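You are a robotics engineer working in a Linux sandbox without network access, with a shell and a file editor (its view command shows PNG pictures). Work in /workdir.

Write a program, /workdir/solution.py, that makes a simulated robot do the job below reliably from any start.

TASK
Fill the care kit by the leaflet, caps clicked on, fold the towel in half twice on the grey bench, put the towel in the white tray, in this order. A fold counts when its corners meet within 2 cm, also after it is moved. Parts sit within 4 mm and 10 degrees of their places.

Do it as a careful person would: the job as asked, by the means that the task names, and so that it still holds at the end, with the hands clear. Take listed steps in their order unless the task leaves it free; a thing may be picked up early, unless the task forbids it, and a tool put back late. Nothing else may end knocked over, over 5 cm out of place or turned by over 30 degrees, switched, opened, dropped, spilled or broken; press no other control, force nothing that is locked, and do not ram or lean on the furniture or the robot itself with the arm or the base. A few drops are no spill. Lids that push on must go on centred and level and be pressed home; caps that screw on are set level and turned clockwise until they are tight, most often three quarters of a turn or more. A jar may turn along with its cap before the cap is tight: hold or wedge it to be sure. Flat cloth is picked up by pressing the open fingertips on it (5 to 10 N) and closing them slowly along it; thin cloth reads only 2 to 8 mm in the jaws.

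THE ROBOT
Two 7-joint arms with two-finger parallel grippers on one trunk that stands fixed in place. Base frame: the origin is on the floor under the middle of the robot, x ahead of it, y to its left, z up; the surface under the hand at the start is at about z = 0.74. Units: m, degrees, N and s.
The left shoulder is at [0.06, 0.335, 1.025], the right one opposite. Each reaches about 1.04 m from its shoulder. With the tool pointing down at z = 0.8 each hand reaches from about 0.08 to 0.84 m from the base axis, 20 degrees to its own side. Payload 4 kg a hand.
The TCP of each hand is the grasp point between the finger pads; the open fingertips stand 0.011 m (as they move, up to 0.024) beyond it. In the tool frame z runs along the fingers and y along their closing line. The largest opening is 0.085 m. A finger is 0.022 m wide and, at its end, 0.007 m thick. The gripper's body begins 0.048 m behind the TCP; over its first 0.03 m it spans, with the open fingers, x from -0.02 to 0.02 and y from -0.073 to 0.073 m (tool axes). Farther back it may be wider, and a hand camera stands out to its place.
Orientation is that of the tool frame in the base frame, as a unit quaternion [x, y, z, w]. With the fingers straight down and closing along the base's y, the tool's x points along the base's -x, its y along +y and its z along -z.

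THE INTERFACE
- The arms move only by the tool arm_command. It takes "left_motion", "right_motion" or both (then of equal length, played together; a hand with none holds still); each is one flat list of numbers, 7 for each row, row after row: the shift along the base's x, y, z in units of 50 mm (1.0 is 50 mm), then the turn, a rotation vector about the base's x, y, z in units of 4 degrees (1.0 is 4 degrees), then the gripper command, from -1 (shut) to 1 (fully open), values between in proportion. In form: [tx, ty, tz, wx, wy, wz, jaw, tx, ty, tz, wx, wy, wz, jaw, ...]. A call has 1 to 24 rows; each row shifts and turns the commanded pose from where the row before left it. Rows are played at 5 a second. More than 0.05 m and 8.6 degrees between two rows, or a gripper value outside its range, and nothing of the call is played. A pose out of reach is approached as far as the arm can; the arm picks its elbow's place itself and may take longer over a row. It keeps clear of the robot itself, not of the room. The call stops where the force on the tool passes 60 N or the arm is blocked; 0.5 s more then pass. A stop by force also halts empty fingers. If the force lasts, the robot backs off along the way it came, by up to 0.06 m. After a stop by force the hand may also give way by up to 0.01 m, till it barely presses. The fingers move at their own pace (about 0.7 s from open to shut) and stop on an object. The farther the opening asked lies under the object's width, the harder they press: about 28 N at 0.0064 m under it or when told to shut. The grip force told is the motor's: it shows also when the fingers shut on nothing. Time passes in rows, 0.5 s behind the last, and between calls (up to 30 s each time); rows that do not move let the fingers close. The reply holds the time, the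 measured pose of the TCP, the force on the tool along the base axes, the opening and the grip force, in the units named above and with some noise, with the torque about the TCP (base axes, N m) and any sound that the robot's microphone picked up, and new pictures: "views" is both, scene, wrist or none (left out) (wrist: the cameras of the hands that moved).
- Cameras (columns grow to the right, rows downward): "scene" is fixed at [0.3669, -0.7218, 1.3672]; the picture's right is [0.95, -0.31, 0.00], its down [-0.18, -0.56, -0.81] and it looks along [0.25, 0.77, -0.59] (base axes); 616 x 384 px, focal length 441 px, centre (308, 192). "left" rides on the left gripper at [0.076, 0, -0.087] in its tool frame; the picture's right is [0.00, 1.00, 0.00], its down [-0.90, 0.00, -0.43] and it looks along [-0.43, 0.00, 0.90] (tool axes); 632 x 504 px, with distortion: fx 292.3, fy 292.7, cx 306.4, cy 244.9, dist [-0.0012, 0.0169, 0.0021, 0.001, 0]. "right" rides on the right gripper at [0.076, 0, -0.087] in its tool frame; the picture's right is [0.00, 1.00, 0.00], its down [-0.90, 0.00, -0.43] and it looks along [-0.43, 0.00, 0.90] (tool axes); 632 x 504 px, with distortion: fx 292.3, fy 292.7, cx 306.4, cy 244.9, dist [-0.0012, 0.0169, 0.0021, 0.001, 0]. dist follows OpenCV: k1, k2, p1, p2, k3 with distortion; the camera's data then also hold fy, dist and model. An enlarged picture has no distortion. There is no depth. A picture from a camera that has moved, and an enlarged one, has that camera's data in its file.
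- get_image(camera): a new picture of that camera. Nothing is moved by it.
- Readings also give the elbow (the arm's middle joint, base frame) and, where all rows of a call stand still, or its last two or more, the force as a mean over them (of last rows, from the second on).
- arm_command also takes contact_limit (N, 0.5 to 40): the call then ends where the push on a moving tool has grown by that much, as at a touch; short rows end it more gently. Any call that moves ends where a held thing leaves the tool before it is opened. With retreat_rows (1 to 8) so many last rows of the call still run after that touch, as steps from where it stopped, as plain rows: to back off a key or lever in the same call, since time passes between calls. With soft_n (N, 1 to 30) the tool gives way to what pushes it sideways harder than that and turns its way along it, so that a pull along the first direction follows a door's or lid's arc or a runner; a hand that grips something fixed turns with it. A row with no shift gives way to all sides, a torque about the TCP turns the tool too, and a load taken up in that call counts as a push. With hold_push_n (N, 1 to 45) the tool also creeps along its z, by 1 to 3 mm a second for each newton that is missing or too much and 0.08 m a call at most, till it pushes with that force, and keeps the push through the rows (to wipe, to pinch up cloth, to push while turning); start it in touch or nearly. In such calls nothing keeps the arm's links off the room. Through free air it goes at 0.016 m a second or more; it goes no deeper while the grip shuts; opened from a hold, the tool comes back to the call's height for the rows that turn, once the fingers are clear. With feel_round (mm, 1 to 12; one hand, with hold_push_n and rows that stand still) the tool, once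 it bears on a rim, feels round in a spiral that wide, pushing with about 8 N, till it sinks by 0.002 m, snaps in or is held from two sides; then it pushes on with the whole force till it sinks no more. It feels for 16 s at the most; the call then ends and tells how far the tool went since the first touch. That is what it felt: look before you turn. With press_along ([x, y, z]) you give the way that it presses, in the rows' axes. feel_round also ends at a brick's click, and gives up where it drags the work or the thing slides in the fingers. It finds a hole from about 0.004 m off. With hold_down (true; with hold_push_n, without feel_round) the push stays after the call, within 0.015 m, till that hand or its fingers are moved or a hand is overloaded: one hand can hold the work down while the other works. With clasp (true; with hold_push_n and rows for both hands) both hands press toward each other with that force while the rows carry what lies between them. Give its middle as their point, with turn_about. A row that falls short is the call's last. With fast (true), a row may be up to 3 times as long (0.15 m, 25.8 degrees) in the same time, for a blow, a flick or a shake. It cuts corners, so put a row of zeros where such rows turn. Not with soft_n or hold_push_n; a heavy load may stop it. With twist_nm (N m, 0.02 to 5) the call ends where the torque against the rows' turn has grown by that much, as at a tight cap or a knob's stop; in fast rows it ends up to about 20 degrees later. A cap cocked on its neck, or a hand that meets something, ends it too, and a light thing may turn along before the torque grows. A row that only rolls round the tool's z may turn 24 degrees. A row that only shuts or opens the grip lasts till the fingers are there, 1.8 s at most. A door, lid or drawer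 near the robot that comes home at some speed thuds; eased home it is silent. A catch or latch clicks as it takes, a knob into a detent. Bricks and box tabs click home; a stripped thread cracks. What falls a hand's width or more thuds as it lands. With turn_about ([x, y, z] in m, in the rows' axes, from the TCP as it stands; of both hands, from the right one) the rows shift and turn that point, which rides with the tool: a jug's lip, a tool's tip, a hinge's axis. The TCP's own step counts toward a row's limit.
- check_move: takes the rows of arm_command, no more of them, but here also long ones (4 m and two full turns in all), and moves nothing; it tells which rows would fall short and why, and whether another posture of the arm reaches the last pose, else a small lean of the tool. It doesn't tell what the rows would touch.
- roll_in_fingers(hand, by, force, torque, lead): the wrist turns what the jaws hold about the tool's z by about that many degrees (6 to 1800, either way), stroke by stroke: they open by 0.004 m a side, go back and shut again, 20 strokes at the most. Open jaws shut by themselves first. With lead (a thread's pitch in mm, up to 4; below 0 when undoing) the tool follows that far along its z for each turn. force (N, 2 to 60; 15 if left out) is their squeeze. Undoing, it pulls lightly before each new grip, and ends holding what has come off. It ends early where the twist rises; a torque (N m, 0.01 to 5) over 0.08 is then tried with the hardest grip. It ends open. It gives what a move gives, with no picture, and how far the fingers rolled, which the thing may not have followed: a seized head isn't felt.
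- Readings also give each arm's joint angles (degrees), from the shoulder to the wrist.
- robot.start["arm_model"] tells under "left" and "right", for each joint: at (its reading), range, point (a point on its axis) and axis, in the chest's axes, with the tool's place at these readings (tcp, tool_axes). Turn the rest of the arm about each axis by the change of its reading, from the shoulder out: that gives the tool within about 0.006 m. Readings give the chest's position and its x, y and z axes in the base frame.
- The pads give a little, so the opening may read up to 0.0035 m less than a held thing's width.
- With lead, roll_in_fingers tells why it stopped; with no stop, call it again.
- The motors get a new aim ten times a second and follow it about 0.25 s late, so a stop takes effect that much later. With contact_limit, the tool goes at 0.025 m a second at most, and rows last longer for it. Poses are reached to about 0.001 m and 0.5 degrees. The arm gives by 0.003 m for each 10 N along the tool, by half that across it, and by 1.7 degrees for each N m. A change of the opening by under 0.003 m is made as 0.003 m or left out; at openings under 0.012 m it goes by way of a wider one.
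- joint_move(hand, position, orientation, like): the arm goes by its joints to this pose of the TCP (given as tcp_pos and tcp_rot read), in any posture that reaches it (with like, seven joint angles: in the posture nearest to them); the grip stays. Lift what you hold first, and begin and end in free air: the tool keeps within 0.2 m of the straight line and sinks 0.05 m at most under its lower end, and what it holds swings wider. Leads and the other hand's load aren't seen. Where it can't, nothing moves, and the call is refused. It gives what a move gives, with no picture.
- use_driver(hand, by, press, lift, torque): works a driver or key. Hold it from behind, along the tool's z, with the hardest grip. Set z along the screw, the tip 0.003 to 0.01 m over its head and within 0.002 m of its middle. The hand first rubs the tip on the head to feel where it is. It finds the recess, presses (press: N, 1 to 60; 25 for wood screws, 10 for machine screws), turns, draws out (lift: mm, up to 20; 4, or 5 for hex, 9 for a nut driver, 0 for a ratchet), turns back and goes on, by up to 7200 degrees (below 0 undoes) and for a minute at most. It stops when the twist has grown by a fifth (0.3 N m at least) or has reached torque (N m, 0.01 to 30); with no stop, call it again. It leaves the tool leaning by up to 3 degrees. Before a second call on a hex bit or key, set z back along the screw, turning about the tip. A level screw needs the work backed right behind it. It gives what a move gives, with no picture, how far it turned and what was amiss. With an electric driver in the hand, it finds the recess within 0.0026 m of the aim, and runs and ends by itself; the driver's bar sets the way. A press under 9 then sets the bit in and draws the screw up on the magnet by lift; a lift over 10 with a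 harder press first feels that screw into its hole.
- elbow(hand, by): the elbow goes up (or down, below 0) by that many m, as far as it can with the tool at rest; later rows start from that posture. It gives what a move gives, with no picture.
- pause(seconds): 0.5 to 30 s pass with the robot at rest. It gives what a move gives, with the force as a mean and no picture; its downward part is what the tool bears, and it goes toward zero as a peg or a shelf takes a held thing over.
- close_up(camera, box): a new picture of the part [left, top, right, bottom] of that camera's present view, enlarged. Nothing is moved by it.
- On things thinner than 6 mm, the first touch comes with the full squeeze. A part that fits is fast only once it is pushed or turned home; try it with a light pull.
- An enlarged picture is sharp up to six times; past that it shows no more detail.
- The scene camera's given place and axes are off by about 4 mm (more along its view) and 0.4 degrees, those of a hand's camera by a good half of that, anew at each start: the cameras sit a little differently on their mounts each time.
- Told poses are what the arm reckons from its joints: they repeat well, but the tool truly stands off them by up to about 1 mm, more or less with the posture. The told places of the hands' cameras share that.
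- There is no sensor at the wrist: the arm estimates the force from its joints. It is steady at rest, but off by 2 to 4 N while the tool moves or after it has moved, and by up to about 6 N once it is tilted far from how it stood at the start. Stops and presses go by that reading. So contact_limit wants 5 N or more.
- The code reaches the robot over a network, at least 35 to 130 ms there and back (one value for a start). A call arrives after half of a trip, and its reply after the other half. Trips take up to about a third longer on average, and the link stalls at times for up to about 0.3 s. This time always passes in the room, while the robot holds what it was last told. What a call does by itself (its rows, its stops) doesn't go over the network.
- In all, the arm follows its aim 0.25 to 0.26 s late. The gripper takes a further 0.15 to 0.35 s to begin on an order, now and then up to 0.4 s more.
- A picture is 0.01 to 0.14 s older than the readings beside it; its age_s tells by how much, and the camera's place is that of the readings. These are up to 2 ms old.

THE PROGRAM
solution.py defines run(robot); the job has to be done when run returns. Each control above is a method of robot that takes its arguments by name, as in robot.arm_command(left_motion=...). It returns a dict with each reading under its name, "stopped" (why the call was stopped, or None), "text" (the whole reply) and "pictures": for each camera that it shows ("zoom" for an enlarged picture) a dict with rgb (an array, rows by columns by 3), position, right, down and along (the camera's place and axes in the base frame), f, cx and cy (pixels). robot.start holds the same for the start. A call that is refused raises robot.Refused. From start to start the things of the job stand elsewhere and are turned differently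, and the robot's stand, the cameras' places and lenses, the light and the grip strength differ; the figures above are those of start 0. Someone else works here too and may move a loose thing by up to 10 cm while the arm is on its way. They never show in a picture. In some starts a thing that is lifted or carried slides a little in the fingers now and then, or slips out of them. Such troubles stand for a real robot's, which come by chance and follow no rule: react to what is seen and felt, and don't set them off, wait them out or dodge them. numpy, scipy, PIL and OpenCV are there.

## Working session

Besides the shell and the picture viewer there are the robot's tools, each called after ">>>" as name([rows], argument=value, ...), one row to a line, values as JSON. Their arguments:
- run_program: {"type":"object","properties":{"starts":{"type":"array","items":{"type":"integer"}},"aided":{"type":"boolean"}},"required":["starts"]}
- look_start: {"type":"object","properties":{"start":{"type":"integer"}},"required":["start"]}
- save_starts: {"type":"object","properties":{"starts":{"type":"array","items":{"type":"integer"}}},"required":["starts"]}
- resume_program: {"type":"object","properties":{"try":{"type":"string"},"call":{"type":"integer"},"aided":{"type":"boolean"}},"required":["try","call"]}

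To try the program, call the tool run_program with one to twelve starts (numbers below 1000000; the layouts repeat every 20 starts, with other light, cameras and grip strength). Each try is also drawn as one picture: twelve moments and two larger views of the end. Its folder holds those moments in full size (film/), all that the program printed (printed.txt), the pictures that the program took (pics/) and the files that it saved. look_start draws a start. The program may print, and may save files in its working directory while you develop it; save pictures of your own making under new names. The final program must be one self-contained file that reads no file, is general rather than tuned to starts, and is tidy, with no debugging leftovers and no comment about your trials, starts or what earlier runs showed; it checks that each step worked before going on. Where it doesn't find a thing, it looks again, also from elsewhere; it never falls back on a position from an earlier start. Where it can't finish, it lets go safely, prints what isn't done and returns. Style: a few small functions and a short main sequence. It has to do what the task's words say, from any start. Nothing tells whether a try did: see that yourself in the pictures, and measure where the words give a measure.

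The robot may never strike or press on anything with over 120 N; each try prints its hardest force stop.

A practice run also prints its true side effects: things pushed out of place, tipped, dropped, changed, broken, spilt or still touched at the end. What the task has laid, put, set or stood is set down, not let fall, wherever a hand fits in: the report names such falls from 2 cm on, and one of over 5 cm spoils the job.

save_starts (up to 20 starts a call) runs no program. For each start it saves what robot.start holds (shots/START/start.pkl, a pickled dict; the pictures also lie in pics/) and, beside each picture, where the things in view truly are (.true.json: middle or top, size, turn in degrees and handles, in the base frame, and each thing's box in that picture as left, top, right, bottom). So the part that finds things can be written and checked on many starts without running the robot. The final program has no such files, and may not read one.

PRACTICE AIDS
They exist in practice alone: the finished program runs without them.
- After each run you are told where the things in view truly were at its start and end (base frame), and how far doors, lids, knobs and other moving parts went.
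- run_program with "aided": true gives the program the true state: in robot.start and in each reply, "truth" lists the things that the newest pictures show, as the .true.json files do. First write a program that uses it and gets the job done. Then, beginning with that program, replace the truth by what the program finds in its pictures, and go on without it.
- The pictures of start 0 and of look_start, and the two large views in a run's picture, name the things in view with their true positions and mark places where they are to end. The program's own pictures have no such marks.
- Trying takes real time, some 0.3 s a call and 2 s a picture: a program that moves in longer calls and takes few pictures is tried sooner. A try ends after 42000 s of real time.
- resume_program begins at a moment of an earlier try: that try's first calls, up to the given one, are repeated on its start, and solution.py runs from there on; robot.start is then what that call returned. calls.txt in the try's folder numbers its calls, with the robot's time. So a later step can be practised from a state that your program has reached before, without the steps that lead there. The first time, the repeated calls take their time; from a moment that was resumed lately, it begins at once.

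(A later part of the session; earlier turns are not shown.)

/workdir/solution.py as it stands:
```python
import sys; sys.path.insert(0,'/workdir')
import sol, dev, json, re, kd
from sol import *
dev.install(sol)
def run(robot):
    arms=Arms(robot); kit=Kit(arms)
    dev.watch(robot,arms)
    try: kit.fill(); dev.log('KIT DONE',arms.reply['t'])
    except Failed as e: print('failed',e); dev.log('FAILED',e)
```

```bash
cd /workdir && cat src/a_base.py
```

```text
"""Fill the care kit, fold the towel twice and lay it in the tray."""
import cv2
import numpy as np
from scipy import ndimage
from scipy.optimize import least_squares
from scipy.spatial.transform import Rotation

HANDS = ("left", "right")
SIDE = {"left": 1.0, "right": -1.0}
SHOULDER = {"left": np.array([0.06, 0.335, 1.025]), "right": np.array([0.06, -0.335, 1.025])}
WRIST_TO_TCP = 0.31
ARM_REACH = 0.715
OPEN = 0.085
CAMERA_IN_TOOL = np.array([0.076, 0.0, -0.087])
CAMERA_PITCH = 25.5
UP = np.array([0.0, 0.0, 1.0])
FINGERS_DOWN = Rotation.from_quat([0.0, 1.0, 0.0, 0.0])


class Failed(Exception):
    """A step of the job cannot be finished."""


# ---------------------------------------------------------------- geometry

def unit(v):
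    return np.asarray(v, float) / max(np.linalg.norm(v), 1e-9)


def heading(degrees):
    return np.array([np.cos(np.radians(degrees)), np.sin(np.radians(degrees))])


def bearing(v):
    return float(np.degrees(np.arctan2(v[1], v[0])))


def wrap(degrees):
    return (degrees + 180.0) % 360.0 - 180.0


def across(v):
    return np.array([-v[1], v[0]])


def at_height(xy, z):
    xy = np.asarray(xy, float)[..., :2]
    return np.concatenate([xy, np.broadcast_to(z, xy.shape[:-1])[..., None]], axis=-1)


# ---------------------------------------------------------------- motion
# A pose is [x, y, z, yaw, lean x, lean y, opening]. The yaw is not wrapped, so that it also
# says which way round the wrist turns; at 180 the camera is on the far side of the hand.
# The lean is the horizontal direction, in degrees, that the fingers point to.

def pose(position, yaw, lean=(0.0, 0.0), opening=OPEN):
    return np.array([*position, yaw, *lean, opening], float)


def changed(p, shift=(0.0, 0.0, 0.0), z=None, opening=None):
    p = p.copy()
    p[:3] += shift
    p[2] = p[2] if z is None else z
    p[6] = p[6] if opening is None else opening
    return p


def rotation(p):
    lean = Rotation.from_rotvec([p[5], -p[4], 0.0], degrees=True)
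    return lean * Rotation.from_euler("z", p[3], degrees=True) * FINGERS_DOWN


def finger_length(opening):
    """How far the fingertips stand beyond the TCP; the linkage pushes them out as it shuts."""
    return np.sqrt(0.0575 ** 2 - (opening / 2 - 0.0055) ** 2) - 0.033


def easy_yaw(hand, xy):
    """The yaw at which the last joint is in the middle of its range."""
    return 180.0 + bearing(np.asarray(xy)[:2] - SHOULDER[hand][:2])


def stretch(hand, p):
    """Distance from the shoulder to the wrist."""
    return np.linalg.norm(p[:3] - WRIST_TO_TCP * rotation(p).apply(UP) - SHOULDER[hand])


def within_reach(hand, p, toward=None):
    """The pose, with the fingers leant away from the shoulder as far as the reach needs."""
    p = p.copy()
    toward = unit(p[:2] - SHOULDER[hand][:2]) if toward is None else toward
    while stretch(hand, p) > ARM_REACH and np.linalg.norm(p[4:6]) < 45:
        p[4:6] += toward
    return p


class Arms:
    """Keeps the commanded pose of both hands and turns poses into rows."""

    def __init__(self, robot):
        self.robot = robot
        self.reply = robot.start
        self.pose = {}
        for hand in HANDS:
            yaw = easy_yaw(hand, self.position(hand)) - SIDE[hand] * self.reply[hand + "_joint angles"][6]
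            self.pose[hand] = pose(self.position(hand), yaw, opening=min(self.width(hand), OPEN))
            self.sync(hand)

    def position(self, hand):
        return np.array(self.reply[hand + "_tcp_pos"])

    def force(self, hand):
        return np.array(self.reply[hand + "_force"])

    def width(self, hand):
        return self.reply[hand + "_gripper_width"]

    def sync(self, hand):
        """Take the measured pose as the commanded one."""
        old = self.pose[hand]
        turn = Rotation.from_quat(self.reply[hand + "_tcp_rot"])
        along = turn.apply(UP)
        lean = unit(along[:2]) * np.degrees(np.arccos(min(-along[2], 1.0)))
        rest = rotation(pose(UP, 0.0, lean)).inv() * turn
        yaw = -bearing(rest.apply([1.0, 0.0, 0.0]))
        self.pose[hand] = pose(self.position(hand), old[3] + wrap(yaw - old[3]), lean, old[6])

    def play(self, paths, **options):
        """Play one pose a row for each hand in paths. Returns why it stopped early, if it did."""
        count = len(next(iter(paths.values())))
        for first in range(0, count, 24):
            motions = {}
            for hand, path in paths.items():
                rows, last = [], self.pose[hand]
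                for p in path[first:first + 24]:
                    turn = (rotation(p) * rotation(last).inv()).as_rotvec(degrees=True)
                    rows += [*(p[:3] - last[:3]) / 0.05, *turn / 4, np.clip(2 * p[6] / OPEN - 1, -1, 1)]
                    last = p
                motions[hand + "_motion"] = [float(v) for v in rows]
            self.reply = self.robot.arm_command(**motions, **options)
            for hand, path in paths.items():
                self.pose[hand] = path[min(first + 24, count) - 1].copy()
            why = self.reply["stopped"] or ("fell short" if any(self.astray(hand) for hand in paths) else None)
            if why:
                for hand in paths:
                    self.sync(hand)
                return why
        return None

    def astray(self, hand):
        """Whether the hand is off its commanded pose without pressing on something."""
        turn = Rotation.from_quat(self.reply[hand + "_tcp_rot"]) * rotation(self.pose[hand]).inv()
        off = np.linalg.norm(self.position(hand) - self.pose[hand][:3]) > 0.008 or turn.magnitude() > np.radians(6)
        return off and np.linalg.norm(self.force(hand)) < 9

    def move(self, *goals, step=0.04, rest=0, **options):
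        """Go straight through the goals, each a dict of poses by hand, then stand for rest rows."""
        paths = {hand: [self.pose[hand]] for hand in goals[0]}
        for goal in goals:
            spans = [np.abs(goal[hand] - path[-1]) for hand, path in paths.items()]
            count = max(max(np.linalg.norm(s[:3]) / step, (s[3] + np.linalg.norm(s[4:6])) / 8.4) for s in spans)
            for hand, path in paths.items():
                path += list(np.linspace(path[-1], goal[hand], max(int(np.ceil(count - 1e-6)), 1) + 1)[1:])
        return self.play({hand: path[1:] + path[-1:] * rest for hand, path in paths.items()}, **options)

    def go(self, hand, *poses, **options):
        return self.move(*[{hand: p} for p in poses], **options)

    def picture(self, hand, box=None):
        if box is None:
            return self.robot.get_image(camera=hand)["pictures"][hand]
        return self.robot.close_up(camera=hand, box=[int(v) for v in box])["pictures"]["zoom"]


# ---------------------------------------------------------------- pictures

def project(picture, points):
    """Pixels of points in the base frame."""
    d = np.asarray(points, float) - picture["position"]
    depth = np.maximum(d @ picture["along"], 1e-3)
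    x, y = d @ picture["right"] / depth, d @ picture["down"] / depth
    if "dist" in picture:
        k1, k2, p1, p2, k3 = picture["dist"]
        r2 = np.minimum(x * x + y * y, 4.0)
        gain = 1 + r2 * (k1 + r2 * (k2 + r2 * k3))
        x, y = (x * gain + 2 * p1 * x * y + p2 * (r2 + 2 * x * x),
                y * gain + p1 * (r2 + 2 * y * y) + 2 * p2 * x * y)
    return np.stack([picture["cx"] + picture["f"] * x, picture["cy"] + picture.get("fy", picture["f"]) * y], axis=-1)


def sample(image, pixels, outside=0.0):
    """Values of an image at pixels (rows by columns by 2) that count from the picture's corner."""
    pixels = (pixels - 0.5).astype(np.float32)
    return cv2.remap(image, pixels[..., 0], pixels[..., 1], cv2.INTER_LINEAR,
                     borderMode=cv2.BORDER_CONSTANT, borderValue=[outside] * 4)


class Plan:
    """A square grid on a level plane; the first index runs along x, the second along y."""

    def __init__(self, centre, half, cell, z):
        self.cell, self.z = cell, z
        self.size = 2 * int(round(half / cell)) + 1
        self.origin = np.asarray(centre, float)[:2] - cell * (self.size // 2)
        self.points = at_height(self.place(np.moveaxis(np.indices((self.size, self.size)), 0, -1)), z)

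    def place(self, index):
        return self.origin + self.cell * np.asarray(index)

    def index(self, xy):
        return (np.asarray(xy)[..., :2] - self.origin) / self.cell

    def draw(self, picture, image, outside=0.0):
        return sample(image, project(picture, self.points), outside)


def bench_colour(picture):
    """The colour of the commonest plain, nearly grey surface in a picture."""
    rgb = cv2.GaussianBlur(picture["rgb"].astype(np.float32), (0, 0), 2)[::4, ::4].reshape(-1, 3) + 4
    tint = np.log(rgb[:, [0, 2]] / rgb[:, [1]])
    grey = (np.abs(tint).max(axis=1) < 0.28) & (rgb[:, 1] > 0.5 * np.percentile(rgb[:, 1], 90))
    if grey.sum() < 50:
        return np.full(3, 160.0)
    votes, *edges = np.histogram2d(*tint[grey].T, bins=56, range=[[-0.28, 0.28]] * 2)
    peak = np.unravel_index(ndimage.gaussian_filter(votes, 1.0).argmax(), votes.shape)
    mode = np.array([edge[k] + 0.005 for edge, k in zip(edges, peak)])
    return np.median(rgb[grey & (np.abs(tint - mode).max(axis=1) < 0.04)], axis=0)


def balanced(picture, white=None, blur=0.8):
    """The picture's colours relative to the bench's."""
    rgb = cv2.GaussianBlur(picture["rgb"].astype(np.float32), (0, 0), blur) + 4
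    return (rgb / (bench_colour(picture) if white is None else white)).astype(np.float32)


def view_pose(hand, target, distance, yaw, lean=0.0, off_axis=0.0, opening=OPEN):
    """A pose whose camera has the target off_axis degrees above the middle of its picture.
    The fingers lean toward the camera's side by lean degrees."""
    p = pose(UP, yaw, -lean * heading(yaw), opening)
    angle = np.radians(CAMERA_PITCH - off_axis)
    p[:3] = target - rotation(p).apply(CAMERA_IN_TOOL + distance * np.array([-np.sin(angle), 0.0, np.cos(angle)]))
    return p
```

```bash
cd /workdir && sed -n 1,420p src/b_kit.py
```

```text
# ---------------------------------------------------------------- the kit

BENCH_Z = 0.74
FLOOR_Z = BENCH_Z + 0.004
RIM_Z = BENCH_Z + 0.022
TRAY_HALF = np.array([0.100, 0.155])
FOAM_EDGE = 0.0422
INSIDE = TRAY_HALF - 0.0025
HOLE_Z = FLOOR_Z + 0.002
CLEAR_Z = FLOOR_Z + 0.108
HOVER_Z = CLEAR_Z + 0.025
JAW_PLAY = 0.014
HUES = {"red": 2, "orange": 28, "yellow": 50, "green": 124, "blue": -141, "purple": -87}


class Part:
    """A round part. Its shape is a list of rings (height, radius, colour up to the next ring), in mm.
    It goes into the foam hole at hole, in the tray's frame, or onto the part named by onto."""

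    def __init__(self, name, shape, grip, hole=None, onto=None, seat=0.0):
        self.name, self.onto = name, onto
        self.rings = np.array([ring[:2] for ring in shape]) / 1000
        self.colours = [ring[2] for ring in shape]
        self.mark = next(colour for colour in self.colours if colour in HUES)
        self.height = self.rings[-1, 0]
        self.grip, self.seat = grip / 1000, seat / 1000
        self.width = 2 * self.radius(self.grip)
        self.hole = None if hole is None else np.array(hole) / 1000

    def radius(self, above):
        """The largest radius from a height upward."""
        z, r = self.rings.T
        return max(np.interp(above, z, r), r[z >= above].max(initial=0.0)) if above < self.height else 0.0


def cap_shape(radius, height, colour):
    return [(0, radius, colour), (height - 1.3, radius, colour), (height, radius - 1.3, colour)]


PARTS = [
    Part("mist bottle", [(0, 15, "white"), (20, 15, "blue"), (46, 15, "white"), (50, 15, "white"), (55, 9.3, "white"),
                         (63, 9, "white"), (64, 6, "white"), (74, 5.6, "white")], 27, hole=(-64, 124.2)),
    Part("blower", [(0, 17.5, "black"), (20, 17.5, "black"), (30, 20.7, "black"), (40, 21, "black"), (50, 18.5, "black"),
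                    (58, 12.5, "black"), (63, 6, "red"), (92, 2, "red")], 30, hole=(0, 123.7)),
    Part("dropper", [(0, 11.5, "white"), (20, 11.5, "green"), (38, 11.5, "white"), (40, 11.5, "white"), (44, 6.5, "white"),
                     (50, 6.3, "white"), (53, 3.2, "white"), (60, 1.7, "white")], 22, hole=(64, 123.8)),
    Part("swab tube", [(0, 13, "yellow"), (24, 13, "yellow"), (52, 13, "white"), (62, 13, "white")], 32, hole=(64, 70.3)),
    Part("brush", [(0, 10, "purple"), (34, 10, "purple"), (36, 7.7, "white"), (42.5, 7.5, "white"), (43, 5.7, "black"),
                   (51, 6.4, "black"), (58, 4.2, "black")], 21, hole=(0, 68.3)),
    Part("grease pot", [(0, 16, "white"), (16, 16, "orange"), (25, 16, "white"), (27, 16, "white"), (28, 13.5, "white"),
                        (34, 13.3, "white")], 19, hole=(-64, 70.4)),
    Part("purple cap", cap_shape(10, 26, "purple"), 8, onto="brush", seat=36),
    Part("orange lid", cap_shape(16.5, 11, "orange"), 2.5, onto="grease pot", seat=28),
    Part("green cap", cap_shape(9, 20, "green"), 5, onto="dropper", seat=44),
    Part("blue cap", cap_shape(12, 24, "blue"), 7, onto="mist bottle", seat=54),
]
PART = {part.name: part for part in PARTS}


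def from_tray(tray, xy):
    """Base-frame places of points in the frame of a tray at (x, y, yaw); the foam is toward its +y."""
    xy = np.asarray(xy, float)
    return tray[:2] + xy[..., :1] * heading(tray[2]) + xy[..., 1:2] * heading(tray[2] + 90)


def to_tray(tray, xy):
    return (np.asarray(xy)[..., :2] - tray[:2]) @ np.array([heading(tray[2]), heading(tray[2] + 90)]).T


def foam_template(yaw, cell):
    """The foam with its holes and a margin round it, as a plan."""
    middle = (FOAM_EDGE + INSIDE[1]) / 2
    xy = to_tray(np.array([0.0, 0.0, yaw]), Plan((0, 0), 0.13, cell, 0.0).points)
    beyond = (np.abs(xy) - [INSIDE[0], INSIDE[1] - middle]).max(axis=-1)
    image = np.where(beyond < 0, 1.0, -1.0) * (beyond < 0.018)
    for part in PARTS:
        if part.hole is not None:
            image[np.linalg.norm(xy - part.hole + [0.0, middle], axis=-1) < part.rings[0, 1]] = 0.0
    return image.astype(np.float32), middle


def find_tray(picture):
    """The tray's (x, y, yaw) from its foam and rim, or None."""
    plan = Plan((0.55, -0.2), 0.7, 0.004, RIM_Z)
    rgb = balanced(picture, blur=1.5)
    foam = (np.abs(np.log(rgb[..., 2] / rgb[..., 0]) - 0.17) < 0.13) & (np.abs(rgb[..., 1] - 0.48) < 0.27)
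    foam = plan.draw(picture, foam.astype(np.float32) - 0.4) * in_view(picture, project(picture, plan.points))
    guesses = []
    for yaw in range(0, 180, 4):
        template, middle = foam_template(yaw, plan.cell)
        fit = cv2.matchTemplate(foam, template / np.abs(template).sum(), cv2.TM_CCORR)
        index = np.array(np.unravel_index(fit.argmax(), fit.shape)) + len(template) // 2
        guesses += [(fit.max(), (*plan.place(index) - middle * heading(y + 90), y)) for y in (yaw, yaw + 180)]
    fits = [fit_tray([picture], np.array(tray), np.zeros(6), 0.012) for _, tray in sorted(guesses)[-4:]]
    tray, _, share = max(fits, key=lambda fit: fit[2])
    return tray if share > 0.6 else None


def remounted(picture, mount):
    """The picture with its camera shifted and turned in its own axes."""
    axes = np.array([picture["right"], picture["down"], picture["along"]])
    right, down, along = Rotation.from_rotvec(mount[3:]).as_matrix().T @ axes
    return dict(picture, position=picture["position"] + mount[:3] @ axes, right=right, down=down, along=along)


def in_view(picture, pixels):
    """Which pixels lie in the picture and clear of the fingers."""
    rows, columns = picture["rgb"].shape[:2]
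    fingers = (pixels[..., 1] > picture["cy"] + 25) & ("dist" in picture)
    return (pixels > 2).all(axis=-1) & (pixels < [columns - 2, rows - 2]).all(axis=-1) & ~fingers


def tray_edges(picture, tray, reach):
    """Where the steps from dark to light at the rim and the foam are seen: model points, pixels and
    normals in m a pixel. Also how many of the model's points were in view."""
    xs, ys = np.linspace(-0.085, 0.085, 30), np.linspace(-0.14, 0.14, 50)
    foam_z = FLOOR_Z if to_tray(tray, picture["position"])[1] < FOAM_EDGE else RIM_Z
    model = np.array([(side * INSIDE[0], y, RIM_Z, side, 0) for side in (-1, 1) for y in ys]
                     + [(x, side * INSIDE[1], RIM_Z, 0, side) for side in (-1, 1) for x in xs]
                     + [(x, FOAM_EDGE, foam_z, 0, -1) for x in xs])
    points = at_height(from_tray(tray, model), model[:, 2])
    outward = at_height(from_tray(tray * [0, 0, 1], model[:, 3:]), 0.0)
    offsets = np.linspace(-reach, reach, 41)
    lines = project(picture, points[:, None] + offsets[:, None] * outward[:, None])
    rise = np.gradient(sample(cv2.GaussianBlur(picture["rgb"].mean(axis=2), (0, 0), 0.7), lines), offsets, axis=1)
    peak = rise.argmax(axis=1)
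    weight = np.maximum(rise - 0.5 * rise.max(axis=1, keepdims=True), 0) * (np.abs(offsets - offsets[peak, None]) < 0.0015)
    found = points + outward * (weight @ offsets / (weight.sum(axis=1) + 1e-9))[:, None]
    pixels = project(picture, found)
    tangent = project(picture, found + 0.001 * np.cross(outward, UP)) - pixels
    scale = np.linalg.norm(found - picture["position"], axis=1) / picture["f"] / (np.linalg.norm(tangent, axis=1) + 1e-9)
    visible = in_view(picture, lines).all(axis=1)
    seen = visible & (peak > 1) & (peak < 39) & (rise.max(axis=1) > 12 * np.percentile(picture["rgb"][::8, ::8], 80))
    return model[seen, :3], pixels[seen], (tangent[:, ::-1] * [-1, 1] * scale[:, None])[seen], visible.sum()


def fit_tray(pictures, tray, mount, reach):
    """The tray's pose, the camera's mounting error (refined only from several pictures),
    and the share of the edges in view that agree with them."""
    steps = np.diag([0.001, 0.001, 0.4, 0.001, 0.001, 0.001, 0.003, 0.003, 0.003])[:9 if len(pictures) > 1 else 3]
    state = np.r_[tray, mount]
    for width in (reach, max(reach / 2, 0.003), 0.003, 0.002):
        edges = [tray_edges(remounted(picture, state[3:]), state[:3], width) for picture in pictures]

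        def gaps(trial):
            return 1000 * np.concatenate([
                ((project(remounted(picture, trial[3:]), at_height(from_tray(trial, model), model[:, 2])) - pixels) * normals).sum(axis=1)
                for picture, (model, pixels, normals, _) in zip(pictures, edges)])

        def misfit(change):
            trial, soft = state + change @ steps, 200 * width
            return np.r_[soft * np.arctan(gaps(trial) / soft), 0.2 * change[:3], 500 * trial[3:6], 400 * trial[6:]]

        state = state + least_squares(misfit, np.zeros(len(steps)), max_nfev=15).x @ steps
    return state[:3], state[3:], np.sum(np.abs(gaps(state)) < 1.5) / (sum(edge[3] for edge in edges) + 15)


def colour_maps(picture):
    """For each colour's name, how much each pixel looks like it, from 0 to 1."""
    rgb = np.log(balanced(picture, blur=0.6))
    warm, lime = rgb[..., 0] - rgb[..., 1:].mean(axis=-1), 0.866 * (rgb[..., 1] - rgb[..., 2])
    hue = np.degrees(np.arctan2(lime, warm))
    vivid = np.clip((np.hypot(warm, lime) - 0.15) / 0.1, 0, 1)
    dark = np.clip((-0.75 - rgb.max(axis=-1)) / 0.3, 0, 1)
    maps = {name: vivid * np.exp(-(wrap(hue - own) / 18) ** 4) for name, own in HUES.items()}
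    return dict(maps, black=dark, white=(1 - vivid) * (1 - dark))


def likeness(part, picture, feet):
    """For each foot place, how well the part's colours fit there (up to 1), and whether it is in view."""
    if "maps" not in picture:
        picture["maps"] = colour_maps(picture)
    maps = picture["maps"]
    sight = picture["position"] - feet - part.height / 2 * UP
    sight /= np.linalg.norm(sight, axis=1, keepdims=True)
    facing = np.arctan2(sight[:, 1], sight[:, 0])[:, None]

    def seen(colour, z, r, angles):
        turn = facing + np.radians(angles)
        points = feet[:, None] + np.stack([r * np.cos(turn), r * np.sin(turn), np.full(turn.shape, z)], axis=-1)
        return sample(maps[colour], project(picture, points)).mean(axis=1)

    sums = {colour: np.zeros((2, len(feet))) for colour in part.colours}
    rings = np.vstack([part.rings, [part.height, 0.0]])
    for colour, low, high in zip(part.colours, rings, rings[1:]):
        area = np.maximum((high - low)[0] * np.linalg.norm(sight[:, :2], axis=1) - (high - low)[1] * sight[:, 2], 0.0)
        for share in (0.25, 0.75):
            sums[colour] += [area * seen(colour, *(low + share * (high - low)), [-50, -20, 20, 50]), area]
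    score = np.prod([(0.1 + 0.9 * total / (area + 1e-5)) ** (0.5 if colour == "white" else 1)
                     for colour, (total, area) in sums.items()], axis=0)
    z = part.rings[part.colours.index(part.mark), 0]
    around = seen(part.mark, z, part.radius(z) + 0.005, [-90, -45, 0, 45, 90]) * 0.7
    around += seen(part.mark, part.height, part.radius(z) + 0.005, [-135, 135, 180]) * 0.3
    return score * (1 - around), in_view(picture, project(picture, feet + part.height / 2 * UP))


def edge_field(image, soft):
    """Edges as vectors of doubled direction, so that their polarity does not count."""
    image = cv2.GaussianBlur(image.astype(np.float32), (0, 0), 1.5)
    gy, gx = np.gradient(image, axis=(0, 1))
    field = np.stack([(gx * gx - gy * gy).sum(axis=-1), (2 * gx * gy).sum(axis=-1)], axis=-1)
    size = np.sqrt(np.linalg.norm(field, axis=-1, keepdims=True))
    return field / (size * (size + soft) + 1e-9)


def fit_part(part, picture, foot, axes=((1, 0, 0), (0, 1, 0)), reach=0.006):
    """The foot's place, shifted along two axes till the part's outline lies on the picture's edges,
    and how strong those edges are (up to 1)."""
    turn = np.radians(np.arange(0, 360, 7.5))
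    hidden = RIM_Z - HOLE_Z if foot[2] == HOLE_Z else 0.0
    rings = np.array([at_height(r * np.stack([np.cos(turn), np.sin(turn)], axis=1), max(z, hidden)) for z, r in part.rings])
    middle = part.height * 0.6 * UP
    pixel = np.linalg.norm(foot + middle - picture["position"]) / picture["f"] / 3
    for margin in (int(reach / pixel), 5):
        circles = project(picture, foot + rings)
        corner = np.floor(circles.min(axis=(0, 1))) - 4
        size = np.minimum(3 * (np.ceil(circles.max(axis=(0, 1))) + 4 - corner), 900).astype(int)
        drawing = np.zeros((size[1], size[0], 8), np.float32)
        for k, colour in enumerate(part.colours):
            hull = cv2.convexHull(np.round(((circles[k:k + 2].reshape(-1, 2) - corner) * 3 - 0.5) * 16).astype(np.int32))
            drawing[cv2.fillConvexPoly(np.zeros(size[::-1], np.uint8), hull, 1, shift=4) > 0] = np.eye(8)[part.colours.index(colour)]
        template = edge_field(drawing, 1.0)
        grid = (np.moveaxis(np.indices(size + 2 * margin), 0, -1).transpose(1, 0, 2) - margin + 0.5) / 3 + corner
        fit = cv2.matchTemplate(edge_field(sample(np.sqrt(picture["rgb"].astype(np.float32)), grid), 0.25), template, cv2.TM_CCORR)
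        peak = np.array(np.unravel_index(fit.argmax(), fit.shape))
        near = np.linalg.norm(np.moveaxis(np.indices(fit.shape), 0, -1) - peak, axis=-1) < 4
        shift = (np.array(ndimage.center_of_mass(near * np.maximum(fit - 0.85 * fit.max(), 1e-9)))[::-1] - margin) / 3
        slopes = (project(picture, foot + middle + 0.001 * np.array(axes)) - project(picture, foot + middle)) / 0.001
        foot = foot + np.linalg.solve(slopes.T, shift) @ np.array(axes)
    return foot, fit.max() / np.linalg.norm(template, axis=-1).sum()


def find_part(part, pictures, tray, others):
    """Where the part stands in or round the tray, clear of the other parts' feet, or None."""
    feet = Plan(tray[:2], 0.29, 0.003, BENCH_Z).points.reshape(-1, 3)
    within = to_tray(tray, feet)
    feet[:, 2] = np.select([(np.abs(within) > TRAY_HALF).any(axis=1), within[:, 1] < FOAM_EDGE], [BENCH_Z, FLOOR_Z], RIM_Z)
    if part.hole is not None:
        feet[np.linalg.norm(within - part.hole, axis=1) < 0.004, 2] = HOLE_Z
    for foot in others:
        feet = feet[np.linalg.norm(feet[:, :2] - foot[:2], axis=1) > part.width / 2 + 0.008]
    scores, seen = np.transpose([np.hstack([likeness(part, picture, some) for some in np.array_split(feet, 3)])
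                                 for picture in pictures], (1, 0, 2))
    score = (scores * seen).sum(axis=0) / np.maximum(seen.sum(axis=0), (len(pictures) + 1) / 2)
    found = []
    for _ in range(3):
        k = score.argmax()
        fits = [fit_part(part, picture, feet[k]) for picture, visible in zip(pictures, seen[:, k]) if visible]
        if fits:
            foot, edges = max(fits, key=lambda fit: fit[1])
            found.append((score[k] * edges ** 2, foot))
        score[np.linalg.norm(feet - feet[k], axis=1) < 0.015] = 0.0
    worth, foot = max(found, key=lambda f: f[0], default=(0.0, None))
    print("  found", part.name, [round(float(f[0]), 3) for f in found])
    return foot if worth > 0.03 else None


def see_part(part, picture, foot, **options):
    """The foot's exact place if the part stands about there, else None."""
    foot, edges = fit_part(part, picture, foot, **options)
    like, visible = likeness(part, picture, foot[None])
    print("  see", part.name, round(float(edges), 2), round(float(like[0]), 2))
    return foot if edges > 0.25 and like[0] > 0.15 else None


def hand_gaps(xy, yaw, opening, posts):
    """For each box of the upright hand: how far above the fingertips it begins, and its level
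    distance to each post (x, y, top, radius) when the hand stands at xy."""
    half = opening / 2
    d = np.abs((posts[:, :2] - xy[..., None, :2]) @ np.array([-heading(yaw), heading(yaw + 90)]).T)
    for rise, *size in ((0.0, 0.011, half + 0.008), (0.022, 0.014, half + 0.018), (0.036, 0.02, half + 0.031),
                        (0.06, 0.02, 0.068), (0.078, 0.11, 0.068)):
        yield rise, np.linalg.norm(np.maximum(d - size, 0.0), axis=-1) - posts[:, 3]


def low_route(part, yaw, source, target, posts):
    """Places for a held part's foot that lead from over source to over target as low as the posts allow."""
    plan = Plan((source + target) / 2, np.linalg.norm(source - target) / 2 + 0.03, 0.005, 0.0)
    reach = np.linalg.norm(plan.points[..., None, :2] - posts[:, :2], axis=-1) - posts[:, 3] - part.radius(0.0)
    needed = np.max([np.where(gap < 0.009, posts[:, 2] - rise - part.grip, RIM_Z).max(axis=-1, initial=RIM_Z)
                     for rise, gap in [(-part.grip, reach), *hand_gaps(plan.points, yaw, part.width, posts)]], axis=0) + 0.006
    corners = plan.points[::2, ::2].reshape(-1, 3)[:, :2]
    heights, costs = [], 0.0
    for end in (source, target):
        cells = np.round(plan.index(np.linspace(end[:2], corners, 50))).astype(int)
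        heights.append(needed[cells[..., 0], cells[..., 1]].max(axis=0))
        costs += (np.linalg.norm(corners - end[:2], axis=1) + 0.02) * (heights[-1] - FLOOR_Z)
    k = np.argmin(costs)
    return [at_height(xy, z[k]) for xy, z in zip((source, corners[k], corners[k], target), np.repeat(heights, 2, axis=0))]


class Kit:
    """Fills the kit with the right hand."""

    def __init__(self, arms):
        self.arms, self.hand = arms, "right"
        self.mount = np.zeros(6)
        self.tray = None
        self.loose = {}
        self.placed = {}
        self.yaw, self.offset = 0.0, np.zeros(3)

    def go(self, *poses, **options):
        return self.arms.go(self.hand, *[within_reach(self.hand, p) for p in poses], **options)

    def look(self, *poses, **options):
        """Move, and return the hand's picture from there."""
        self.go(*poses, rest=1, views="wrist", **options)
        return remounted(self.arms.reply["pictures"][self.hand], self.mount)

    def rise(self, z):
        here = self.arms.pose[self.hand]
        if here[2] < z - 0.01:
            self.go(changed(here, z=min(here[2] + 0.04, z)), changed(here, z=z), step=0.03)

    def views_round(self, tray, distance):
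        """Pictures of a place from three sides, then of both ends of the tray from low down."""
        hand, opening = self.hand, self.arms.pose[self.hand][6]
        yaws = easy_yaw(hand, tray) + np.array([-95, 0, 95])
        if self.arms.pose[hand][3] > yaws[1]:
            yaws = yaws[::-1]
        poses = [view_pose(hand, at_height(from_tray(tray, [0.0, y]), RIM_Z), distance, yaw, lean, 16, opening)
                 for yaw, y, lean in zip(yaws, (0.0, -0.04, 0.0), (-10, -4, -10))]
        poses += [pose(at_height(from_tray(tray, [0.0, y]), HOVER_Z + distance - 0.3), yaw, opening=opening)
                  for yaw, y in ((yaws[2], -0.1), (yaws[2], 0.1), (yaws[1], 0.1))]
        self.rise(CLEAR_Z + 0.1)
        for p in poses:
            self.look(p, step=0.05)
            yield self.arms.reply["pictures"][hand]

    def survey_tray(self):
        """Find the tray, and measure it and the camera's mounting in pictures from all round it."""
        pictures = list(self.arms.reply.get("pictures", {}).values())[::-1]
        searches = [np.array([x, y, 0.0]) for x, y in ((0.5, -0.3), (0.45, 0.0), (0.45, -0.55))]
        for _ in range(6):
            found = next((tray for tray in map(find_tray, pictures) if tray is not None), None)
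            guess = self.tray if found is None else found
            if guess is None and not searches:
                break
            pictures = list(self.views_round(searches.pop(0), 0.42) if guess is None else self.views_round(guess, 0.32))
            self.tray = None
            if guess is not None:
                tray, mount, share = fit_tray(pictures, guess, self.mount, 0.012)
                print("survey", tray.round(4).tolist(), (mount * 1000).round(1), round(share, 2))
                if share > 0.7:
                    self.tray, self.mount = tray, mount
                    return [remounted(picture, mount) for picture in pictures[:3]]
        raise Failed("the tray was not found")

    def survey(self):
        """Find the tray and every part that is not yet in its place."""
        pictures = self.survey_tray()
        self.loose = {}
        for part in sorted(PARTS, key=lambda p: (p.name != "orange lid", p.onto is not None)):
            if part.name not in self.placed:
                foot = find_part(part, pictures, self.tray, self.feet().values())
                if foot is not None:
                    self.loose[part.name] = foot

    def feet(self):
        return dict(self.loose, **{name: at_height(from_tray(self.tray, p), p[2]) for name, p in self.placed.items()})

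    def place_of(self, part):
        if part.onto:
            return self.feet()[part.onto] + part.seat * UP
        return at_height(from_tray(self.tray, part.hole), HOLE_Z)

    def follow_tray(self, picture):
        """Measure the tray anew. False if it is no longer where it was."""
        tray, _, share = fit_tray([picture], self.tray, np.zeros(6), 0.005)
        print("  tray", ((tray - self.tray) * [1000, 1000, 1]).round(1), round(share, 2))
        if share > 0.5:
            self.tray = tray
        return share > 0.5

    def posts(self, *without):
        """The parts as upright posts: x, y, top and radius."""
        return np.array([(*foot[:2], foot[2] + z, PART[name].radius(z - 0.005))
                         for name, foot in self.feet().items() if name not in without
                         for z in np.arange(PART[name].height, 0.0, -0.005)]).reshape(-1, 4)

    def choose_yaw(self, part, *feet):
        """The yaw that keeps the hand clearest of the walls and the other parts at these places."""
        wall = [(x, y) for x in np.linspace(-1, 1, 41) for y in (-1, 1, FOAM_EDGE / INSIDE[1])]
        wall += [(x, y) for x in (-1, 1) for y in np.linspace(-1, 1, 61)]
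        posts = np.vstack([self.posts(part.name, part.onto), [(*xy, RIM_Z - 0.003, 0.0) for xy in from_tray(self.tray, wall * INSIDE)]])
        yaws = easy_yaw(self.hand, feet[0]) + np.arange(-120, 121, 4.0)
        gaps = [min(gap[posts[:, 2] > foot[2] + part.grip + rise - 0.003].min(initial=0.012)
                    for foot in feet for rise, gap in hand_gaps(foot, yaw, part.width + JAW_PLAY, posts)) for yaw in yaws]
        return yaws[np.argmax(gaps - 1e-5 * np.abs(yaws - self.arms.pose[self.hand][3]))]

    def holds(self, part):
        return abs(self.arms.width(self.hand) - part.width) < 0.004

    def holding(self, foot):
        """The pose that has the held part's foot at a place."""
        return pose(foot - rotation(pose(UP, self.yaw)).apply(self.offset), self.yaw, opening=self.arms.pose[self.hand][6])

    def pick(self, part):
        """Look at the part from above and again between the fingers, then grip it. Returns its place."""
        foot = self.loose[part.name]
        self.yaw = self.choose_yaw(part, foot, self.place_of(part))
        self.rise(HOVER_Z)
        foot = see_part(part, self.look(pose(at_height(foot, HOVER_Z), self.yaw, opening=part.width + JAW_PLAY), step=0.05), foot)
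        if foot is None:
            return None
        grip = pose(foot + (part.grip + finger_length(part.width)) * UP, self.yaw, opening=part.width + JAW_PLAY)
        self.go(changed(grip, 0.05 * UP), step=0.03)
        picture = self.look(grip, step=0.01, contact_limit=10)
        foot = None if self.arms.reply["stopped"] else see_part(part, picture, foot, reach=0.004)
        if foot is None:
            return None
        self.go(changed(grip, opening=part.width - 0.007))
        self.offset = rotation(grip).inv().apply(foot - self.arms.position(self.hand)) * [1, 0, 1]
        return foot if self.holds(part) else None

    def carry(self, part, source, target):
        """Take the held part from over one place to over another. Returns the picture from there."""
```

```bash
cd /workdir && sed -n 420,520p src/b_kit.py; cat dev.py; cat fake.py
```

```text
        """Take the held part from over one place to over another. Returns the picture from there."""
        route = low_route(part, self.yaw, source, target, self.posts(part.name))
        print("  route", [round(float(p[2] - FLOOR_Z), 3) for p in route[1:3]])
        return self.look(*map(self.holding, route), step=0.02)

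    def aim(self, part, picture):
        """Where the held part's foot has to go, by the picture from just over its place; None if
        the part is askew in the fingers or the place is not there."""
        turn = rotation(self.arms.pose[self.hand])
        held = self.arms.position(self.hand) + turn.apply(self.offset)
        seen = see_part(part, picture, held, axes=(turn.apply([0, 1, 0]), UP), reach=0.01)
        if seen is None or not self.follow_tray(picture):
            return None
        target = self.place_of(part)
        if part.onto:
            base = see_part(PART[part.onto], picture, self.feet()[part.onto], reach=0.003)
            target = target if base is None else base + part.seat * UP
        print("  aim", (turn.inv().apply([seen - held, target - self.place_of(part)]) * 1000).round(1).tolist())
        self.note(part, target - seen)
        return target - (seen - held) * [1, 1, seen[2] < held[2] - 0.003]

    def note(self, part, shift):
        pass

    def lower(self, goal, force, step=0.004):
        """Go down to a touch. Returns how far above the goal that was."""
        self.go(changed(goal, -0.006 * UP), step=step, contact_limit=force)
        return self.arms.position(self.hand)[2] - goal[2]

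    def snapped(self):
        return "snap" in self.arms.reply["text"]

    def put(self, part, target):
        """Lower the held part into its hole or onto its neck. Returns whether it went home."""
        goal = self.holding(target)
        self.go(changed(goal, z=self.arms.pose[self.hand][2]))
        above = self.lower(goal, 7)
        print("  above", round(above, 4))
        if above > 0.006:
            self.go(self.arms.pose[self.hand], rest=2, hold_push_n=8, feel_round=4)
            self.arms.sync(self.hand)
            print("  felt")
        if part.onto and not self.snapped():
            self.lower(changed(self.arms.pose[self.hand], z=goal[2] - 0.008), 15, 0.002)
        return self.snapped() or not part.onto

    def release(self, part):
        """Let go and go up. Returns the picture from there."""
        self.go(changed(self.arms.pose[self.hand], opening=part.width + JAW_PLAY))
        here = self.arms.pose[self.hand]
        return self.look(changed(here, 0.04 * UP), changed(here, z=HOVER_Z), step=0.03)

    def press(self, part):
        """Press a cap home with the shut fingertips. Returns whether it clicked."""
        top = pose(self.place_of(part) + (part.height + finger_length(0.0)) * UP, self.yaw, opening=0.0)
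        self.go(changed(top, z=HOVER_Z), rest=1)
        self.go(changed(top, 0.015 * UP), step=0.02)
        for force in (30, 40):
            self.lower(changed(top, -0.025 * UP), force, 0.003)
            if self.snapped():
                break
        clicked = self.snapped()
        self.rise(HOVER_Z)
        return clicked

    def fit(self, part):
        """One try at bringing a part to its place, checked by eye."""
        source = self.pick(part)
        if source is None:
            self.release(part)
            return False
        picture = self.carry(part, source, self.place_of(part))
        target = self.aim(part, picture) if self.holds(part) else None
        if target is None:
            if self.holds(part):
                self.carry(part, self.place_of(part), source)
                self.lower(self.holding(source), 7)
            self.release(part)
            return False
        del self.loose[part.name]
        home = self.put(part, target)
        picture = self.release(part)
        self.follow_tray(picture)
        foot = see_part(part, picture, self.place_of(part))
        if foot is None or np.linalg.norm(foot - self.place_of(part)) > 0.004 or not (home or self.press(part)):
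            return False
        self.placed[part.name] = np.r_[to_tray(self.tray, foot), foot[2]]
        return True

    def fill(self):
        self.survey()
        for part in PARTS:
            for _ in range(4):
                print(part.name)
                if part.name in self.loose and self.fit(part):
                    break
                self.survey()
            else:
                raise Failed(f"the {part.name} is not in its place")
import time, json, glob, os, sys, numpy as np, cv2
T0=time.time()
LOG=open('log.txt','a') if 'runs/' in os.getcwd() else sys.stdout
def log(*a):
    print(*a,file=LOG,flush=True)
def truth(r,name,key='centre'):
    for x in r.get('truth') or []:
        if x['name']==name and key in x: return x
def note(self,tag):
    r=self.arms.reply; t=truth(r,'towel')
    log(f"{tag:10s} t{r['t']:.1f} real{time.time()-T0:.0f} stop={str(r['stopped'])[:40]}",*[f"|{h[0]} {np.round(r[h+'_tcp_pos'],3).tolist()} F{r[h+'_force']} w{r[h+'_gripper_width']*1000:.1f}" for h in('left','right')])
    if t: log('     ',(np.array(t['own_corners'])*1000-[0,0,740]).round().astype(int).tolist(),t['lies_open'],t['top_z'])
def loadpic(f):
    d=json.load(open(f[:-4]+'.json')); d={k:(np.array(v) if isinstance(v,list) else v) for k,v in d.items()}
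    d['rgb']=cv2.imread(f)[:,:,::-1].copy(); return d
def start_no():
    return int(os.getcwd().split('start')[-1])
BENCH={0:(.748,-.236),1:(.648,-.286),2:(.698,-.336),3:(.748,-.386),4:(.698,-.286),5:(.598,-.336),6:(.748,-.186),7:(.798,-.386),8:(.598,-.336),9:(.748,-.236),10:(.598,-.386),11:(.598,-.386),12:(.598,-.336),13:(.698,-.336),14:(.698,-.286),15:(.648,-.336),16:(.748,-.336),17:(.748,-.236),18:(.648,-.186),19:(.648,-.286)}
def install(sol):
    sol.print=log
    if hasattr(sol,'Towel'): sol.Towel.note=note
    if hasattr(sol,'Kit'): sol.Kit.note=kitnote
    play=sol.Arms.play
    def p(self,paths,**o):
        why=play(self,paths,**o)
        if why and 'as was asked' not in why:
            log('!!',why,{h:np.round(v[-1],3).tolist() for h,v in paths.items()}); (lambda *a: None)('!!',[l for l in self.reply['text'].split('\n') if not any(k in l for k in('chest','torque','elbow:','grip','tcp_rot'))])
        return why
    sol.Arms.play=p
def watch(robot,arms):
    """log every call with a sound, and things that moved while not held (aided only)"""
    TR={t['name']:t for t in robot.start.get('truth') or [] if 'centre' in t}; HELD={}
    cmd=robot.arm_command
    def arm_command(**k):
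        r=cmd(**k)
        snd=[l for l in r['text'].split('\n') if 'heard' in l]
        if snd: log('   ',snd,r['t'])
        for t in r.get('truth') or []:
            if 'centre' not in t or t['name']=='towel': continue
            old=TR.get(t['name']); TR[t['name']]=t; n=t['name']
            rel=np.subtract(t['centre'],r['right_tcp_pos'])
            if np.linalg.norm(rel[:2])<0.012 and r['right_grip_force']>8: TR[n]=None
            elif old and np.linalg.norm(np.subtract(old['centre'],t['centre']))>0.003: log('  MOVED',n,old['centre'],t['centre'],old['yaw'],t['yaw'],t['tilt'],'t',r['t'],'tcp',r['right_tcp_pos'])
        return r
    robot.arm_command=arm_command

def kitnote(self,part,shift):
    import kd,sol
    r=self.arms.reply; a=truth(r,kd.NAMES[part.name])
    if not a: return
    if part.onto: b=np.array(truth(r,kd.NAMES[part.onto])['centre'][:2])
    else: return log('  true tilt',a['tilt'])
    R=sol.rotation(self.arms.pose['right']).inv()
    log('  aimerr',(R.apply(sol.at_height(shift[:2]-(b-a['centre'][:2]),0.))*1000).round(1)[:2].tolist(),a['tilt'])
"""Kinematic stand-in for smoke tests: python3 fake.py START"""
import sys,os,pickle,json,runpy,numpy as np,copy
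from scipy.spatial.transform import Rotation as R
class Fake:
    class Refused(Exception): pass
    def __init__(s,n):
        s.start=pickle.load(open(f'/workdir/shots/{n}/start.pkl','rb'))
        s.start['truth']=[t for c in('scene','left','right') for t in json.load(open(f'/workdir/shots/{n}/pics/000_{c}.true.json'))['things']]
        s.r={k:v for k,v in s.start.items() if k!='arm_model'}; s.r['stopped']=None; s.n=0
    def arm_command(s,**k):
        r=dict(s.r); s.n+=1
        for h in('left','right'):
            if h+'_motion' not in k: continue
            rows=np.array(k[h+'_motion']).reshape(-1,7); assert 1<=len(rows)<=24
            lim=3 if k.get('fast') else 1
            p=np.array(r[h+'_tcp_pos']); q=R.from_quat(r[h+'_tcp_rot'])
            for w in rows:
                assert np.linalg.norm(w[:3])<=lim*1.0001 and np.linalg.norm(w[3:6])*4<=lim*8.6 and abs(w[6])<=1,w
                p=p+w[:3]*.05; q=R.from_rotvec(w[3:6]*4,degrees=True)*q
            r[h+'_tcp_pos']=p.round(4).tolist(); r[h+'_tcp_rot']=q.as_quat().tolist(); r[h+'_gripper_width']=max((w[6]+1)/2*.085,.003)
        r['t']+=len(rows)*.2+.5; s.r=r; return r
    def pause(s,seconds): return s.r
    def elbow(s,**k): return s.r
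    def get_image(s,camera): return {'pictures':{camera:s.start['pictures'][camera]},'truth':s.start['truth'],'text':''}
    def close_up(s,camera,box): return {'pictures':{'zoom':s.start['pictures'][camera]},'truth':s.start['truth'],'text':''}
if __name__=='__main__':
    n=int(sys.argv[1]); os.makedirs(f'/tmp/fake_start{n}',exist_ok=True); os.chdir(f'/tmp/fake_start{n}')
    f=Fake(n); runpy.run_path('/workdir/solution.py')['run'](f); print('calls',f.n,'t',f.r['t'])
```

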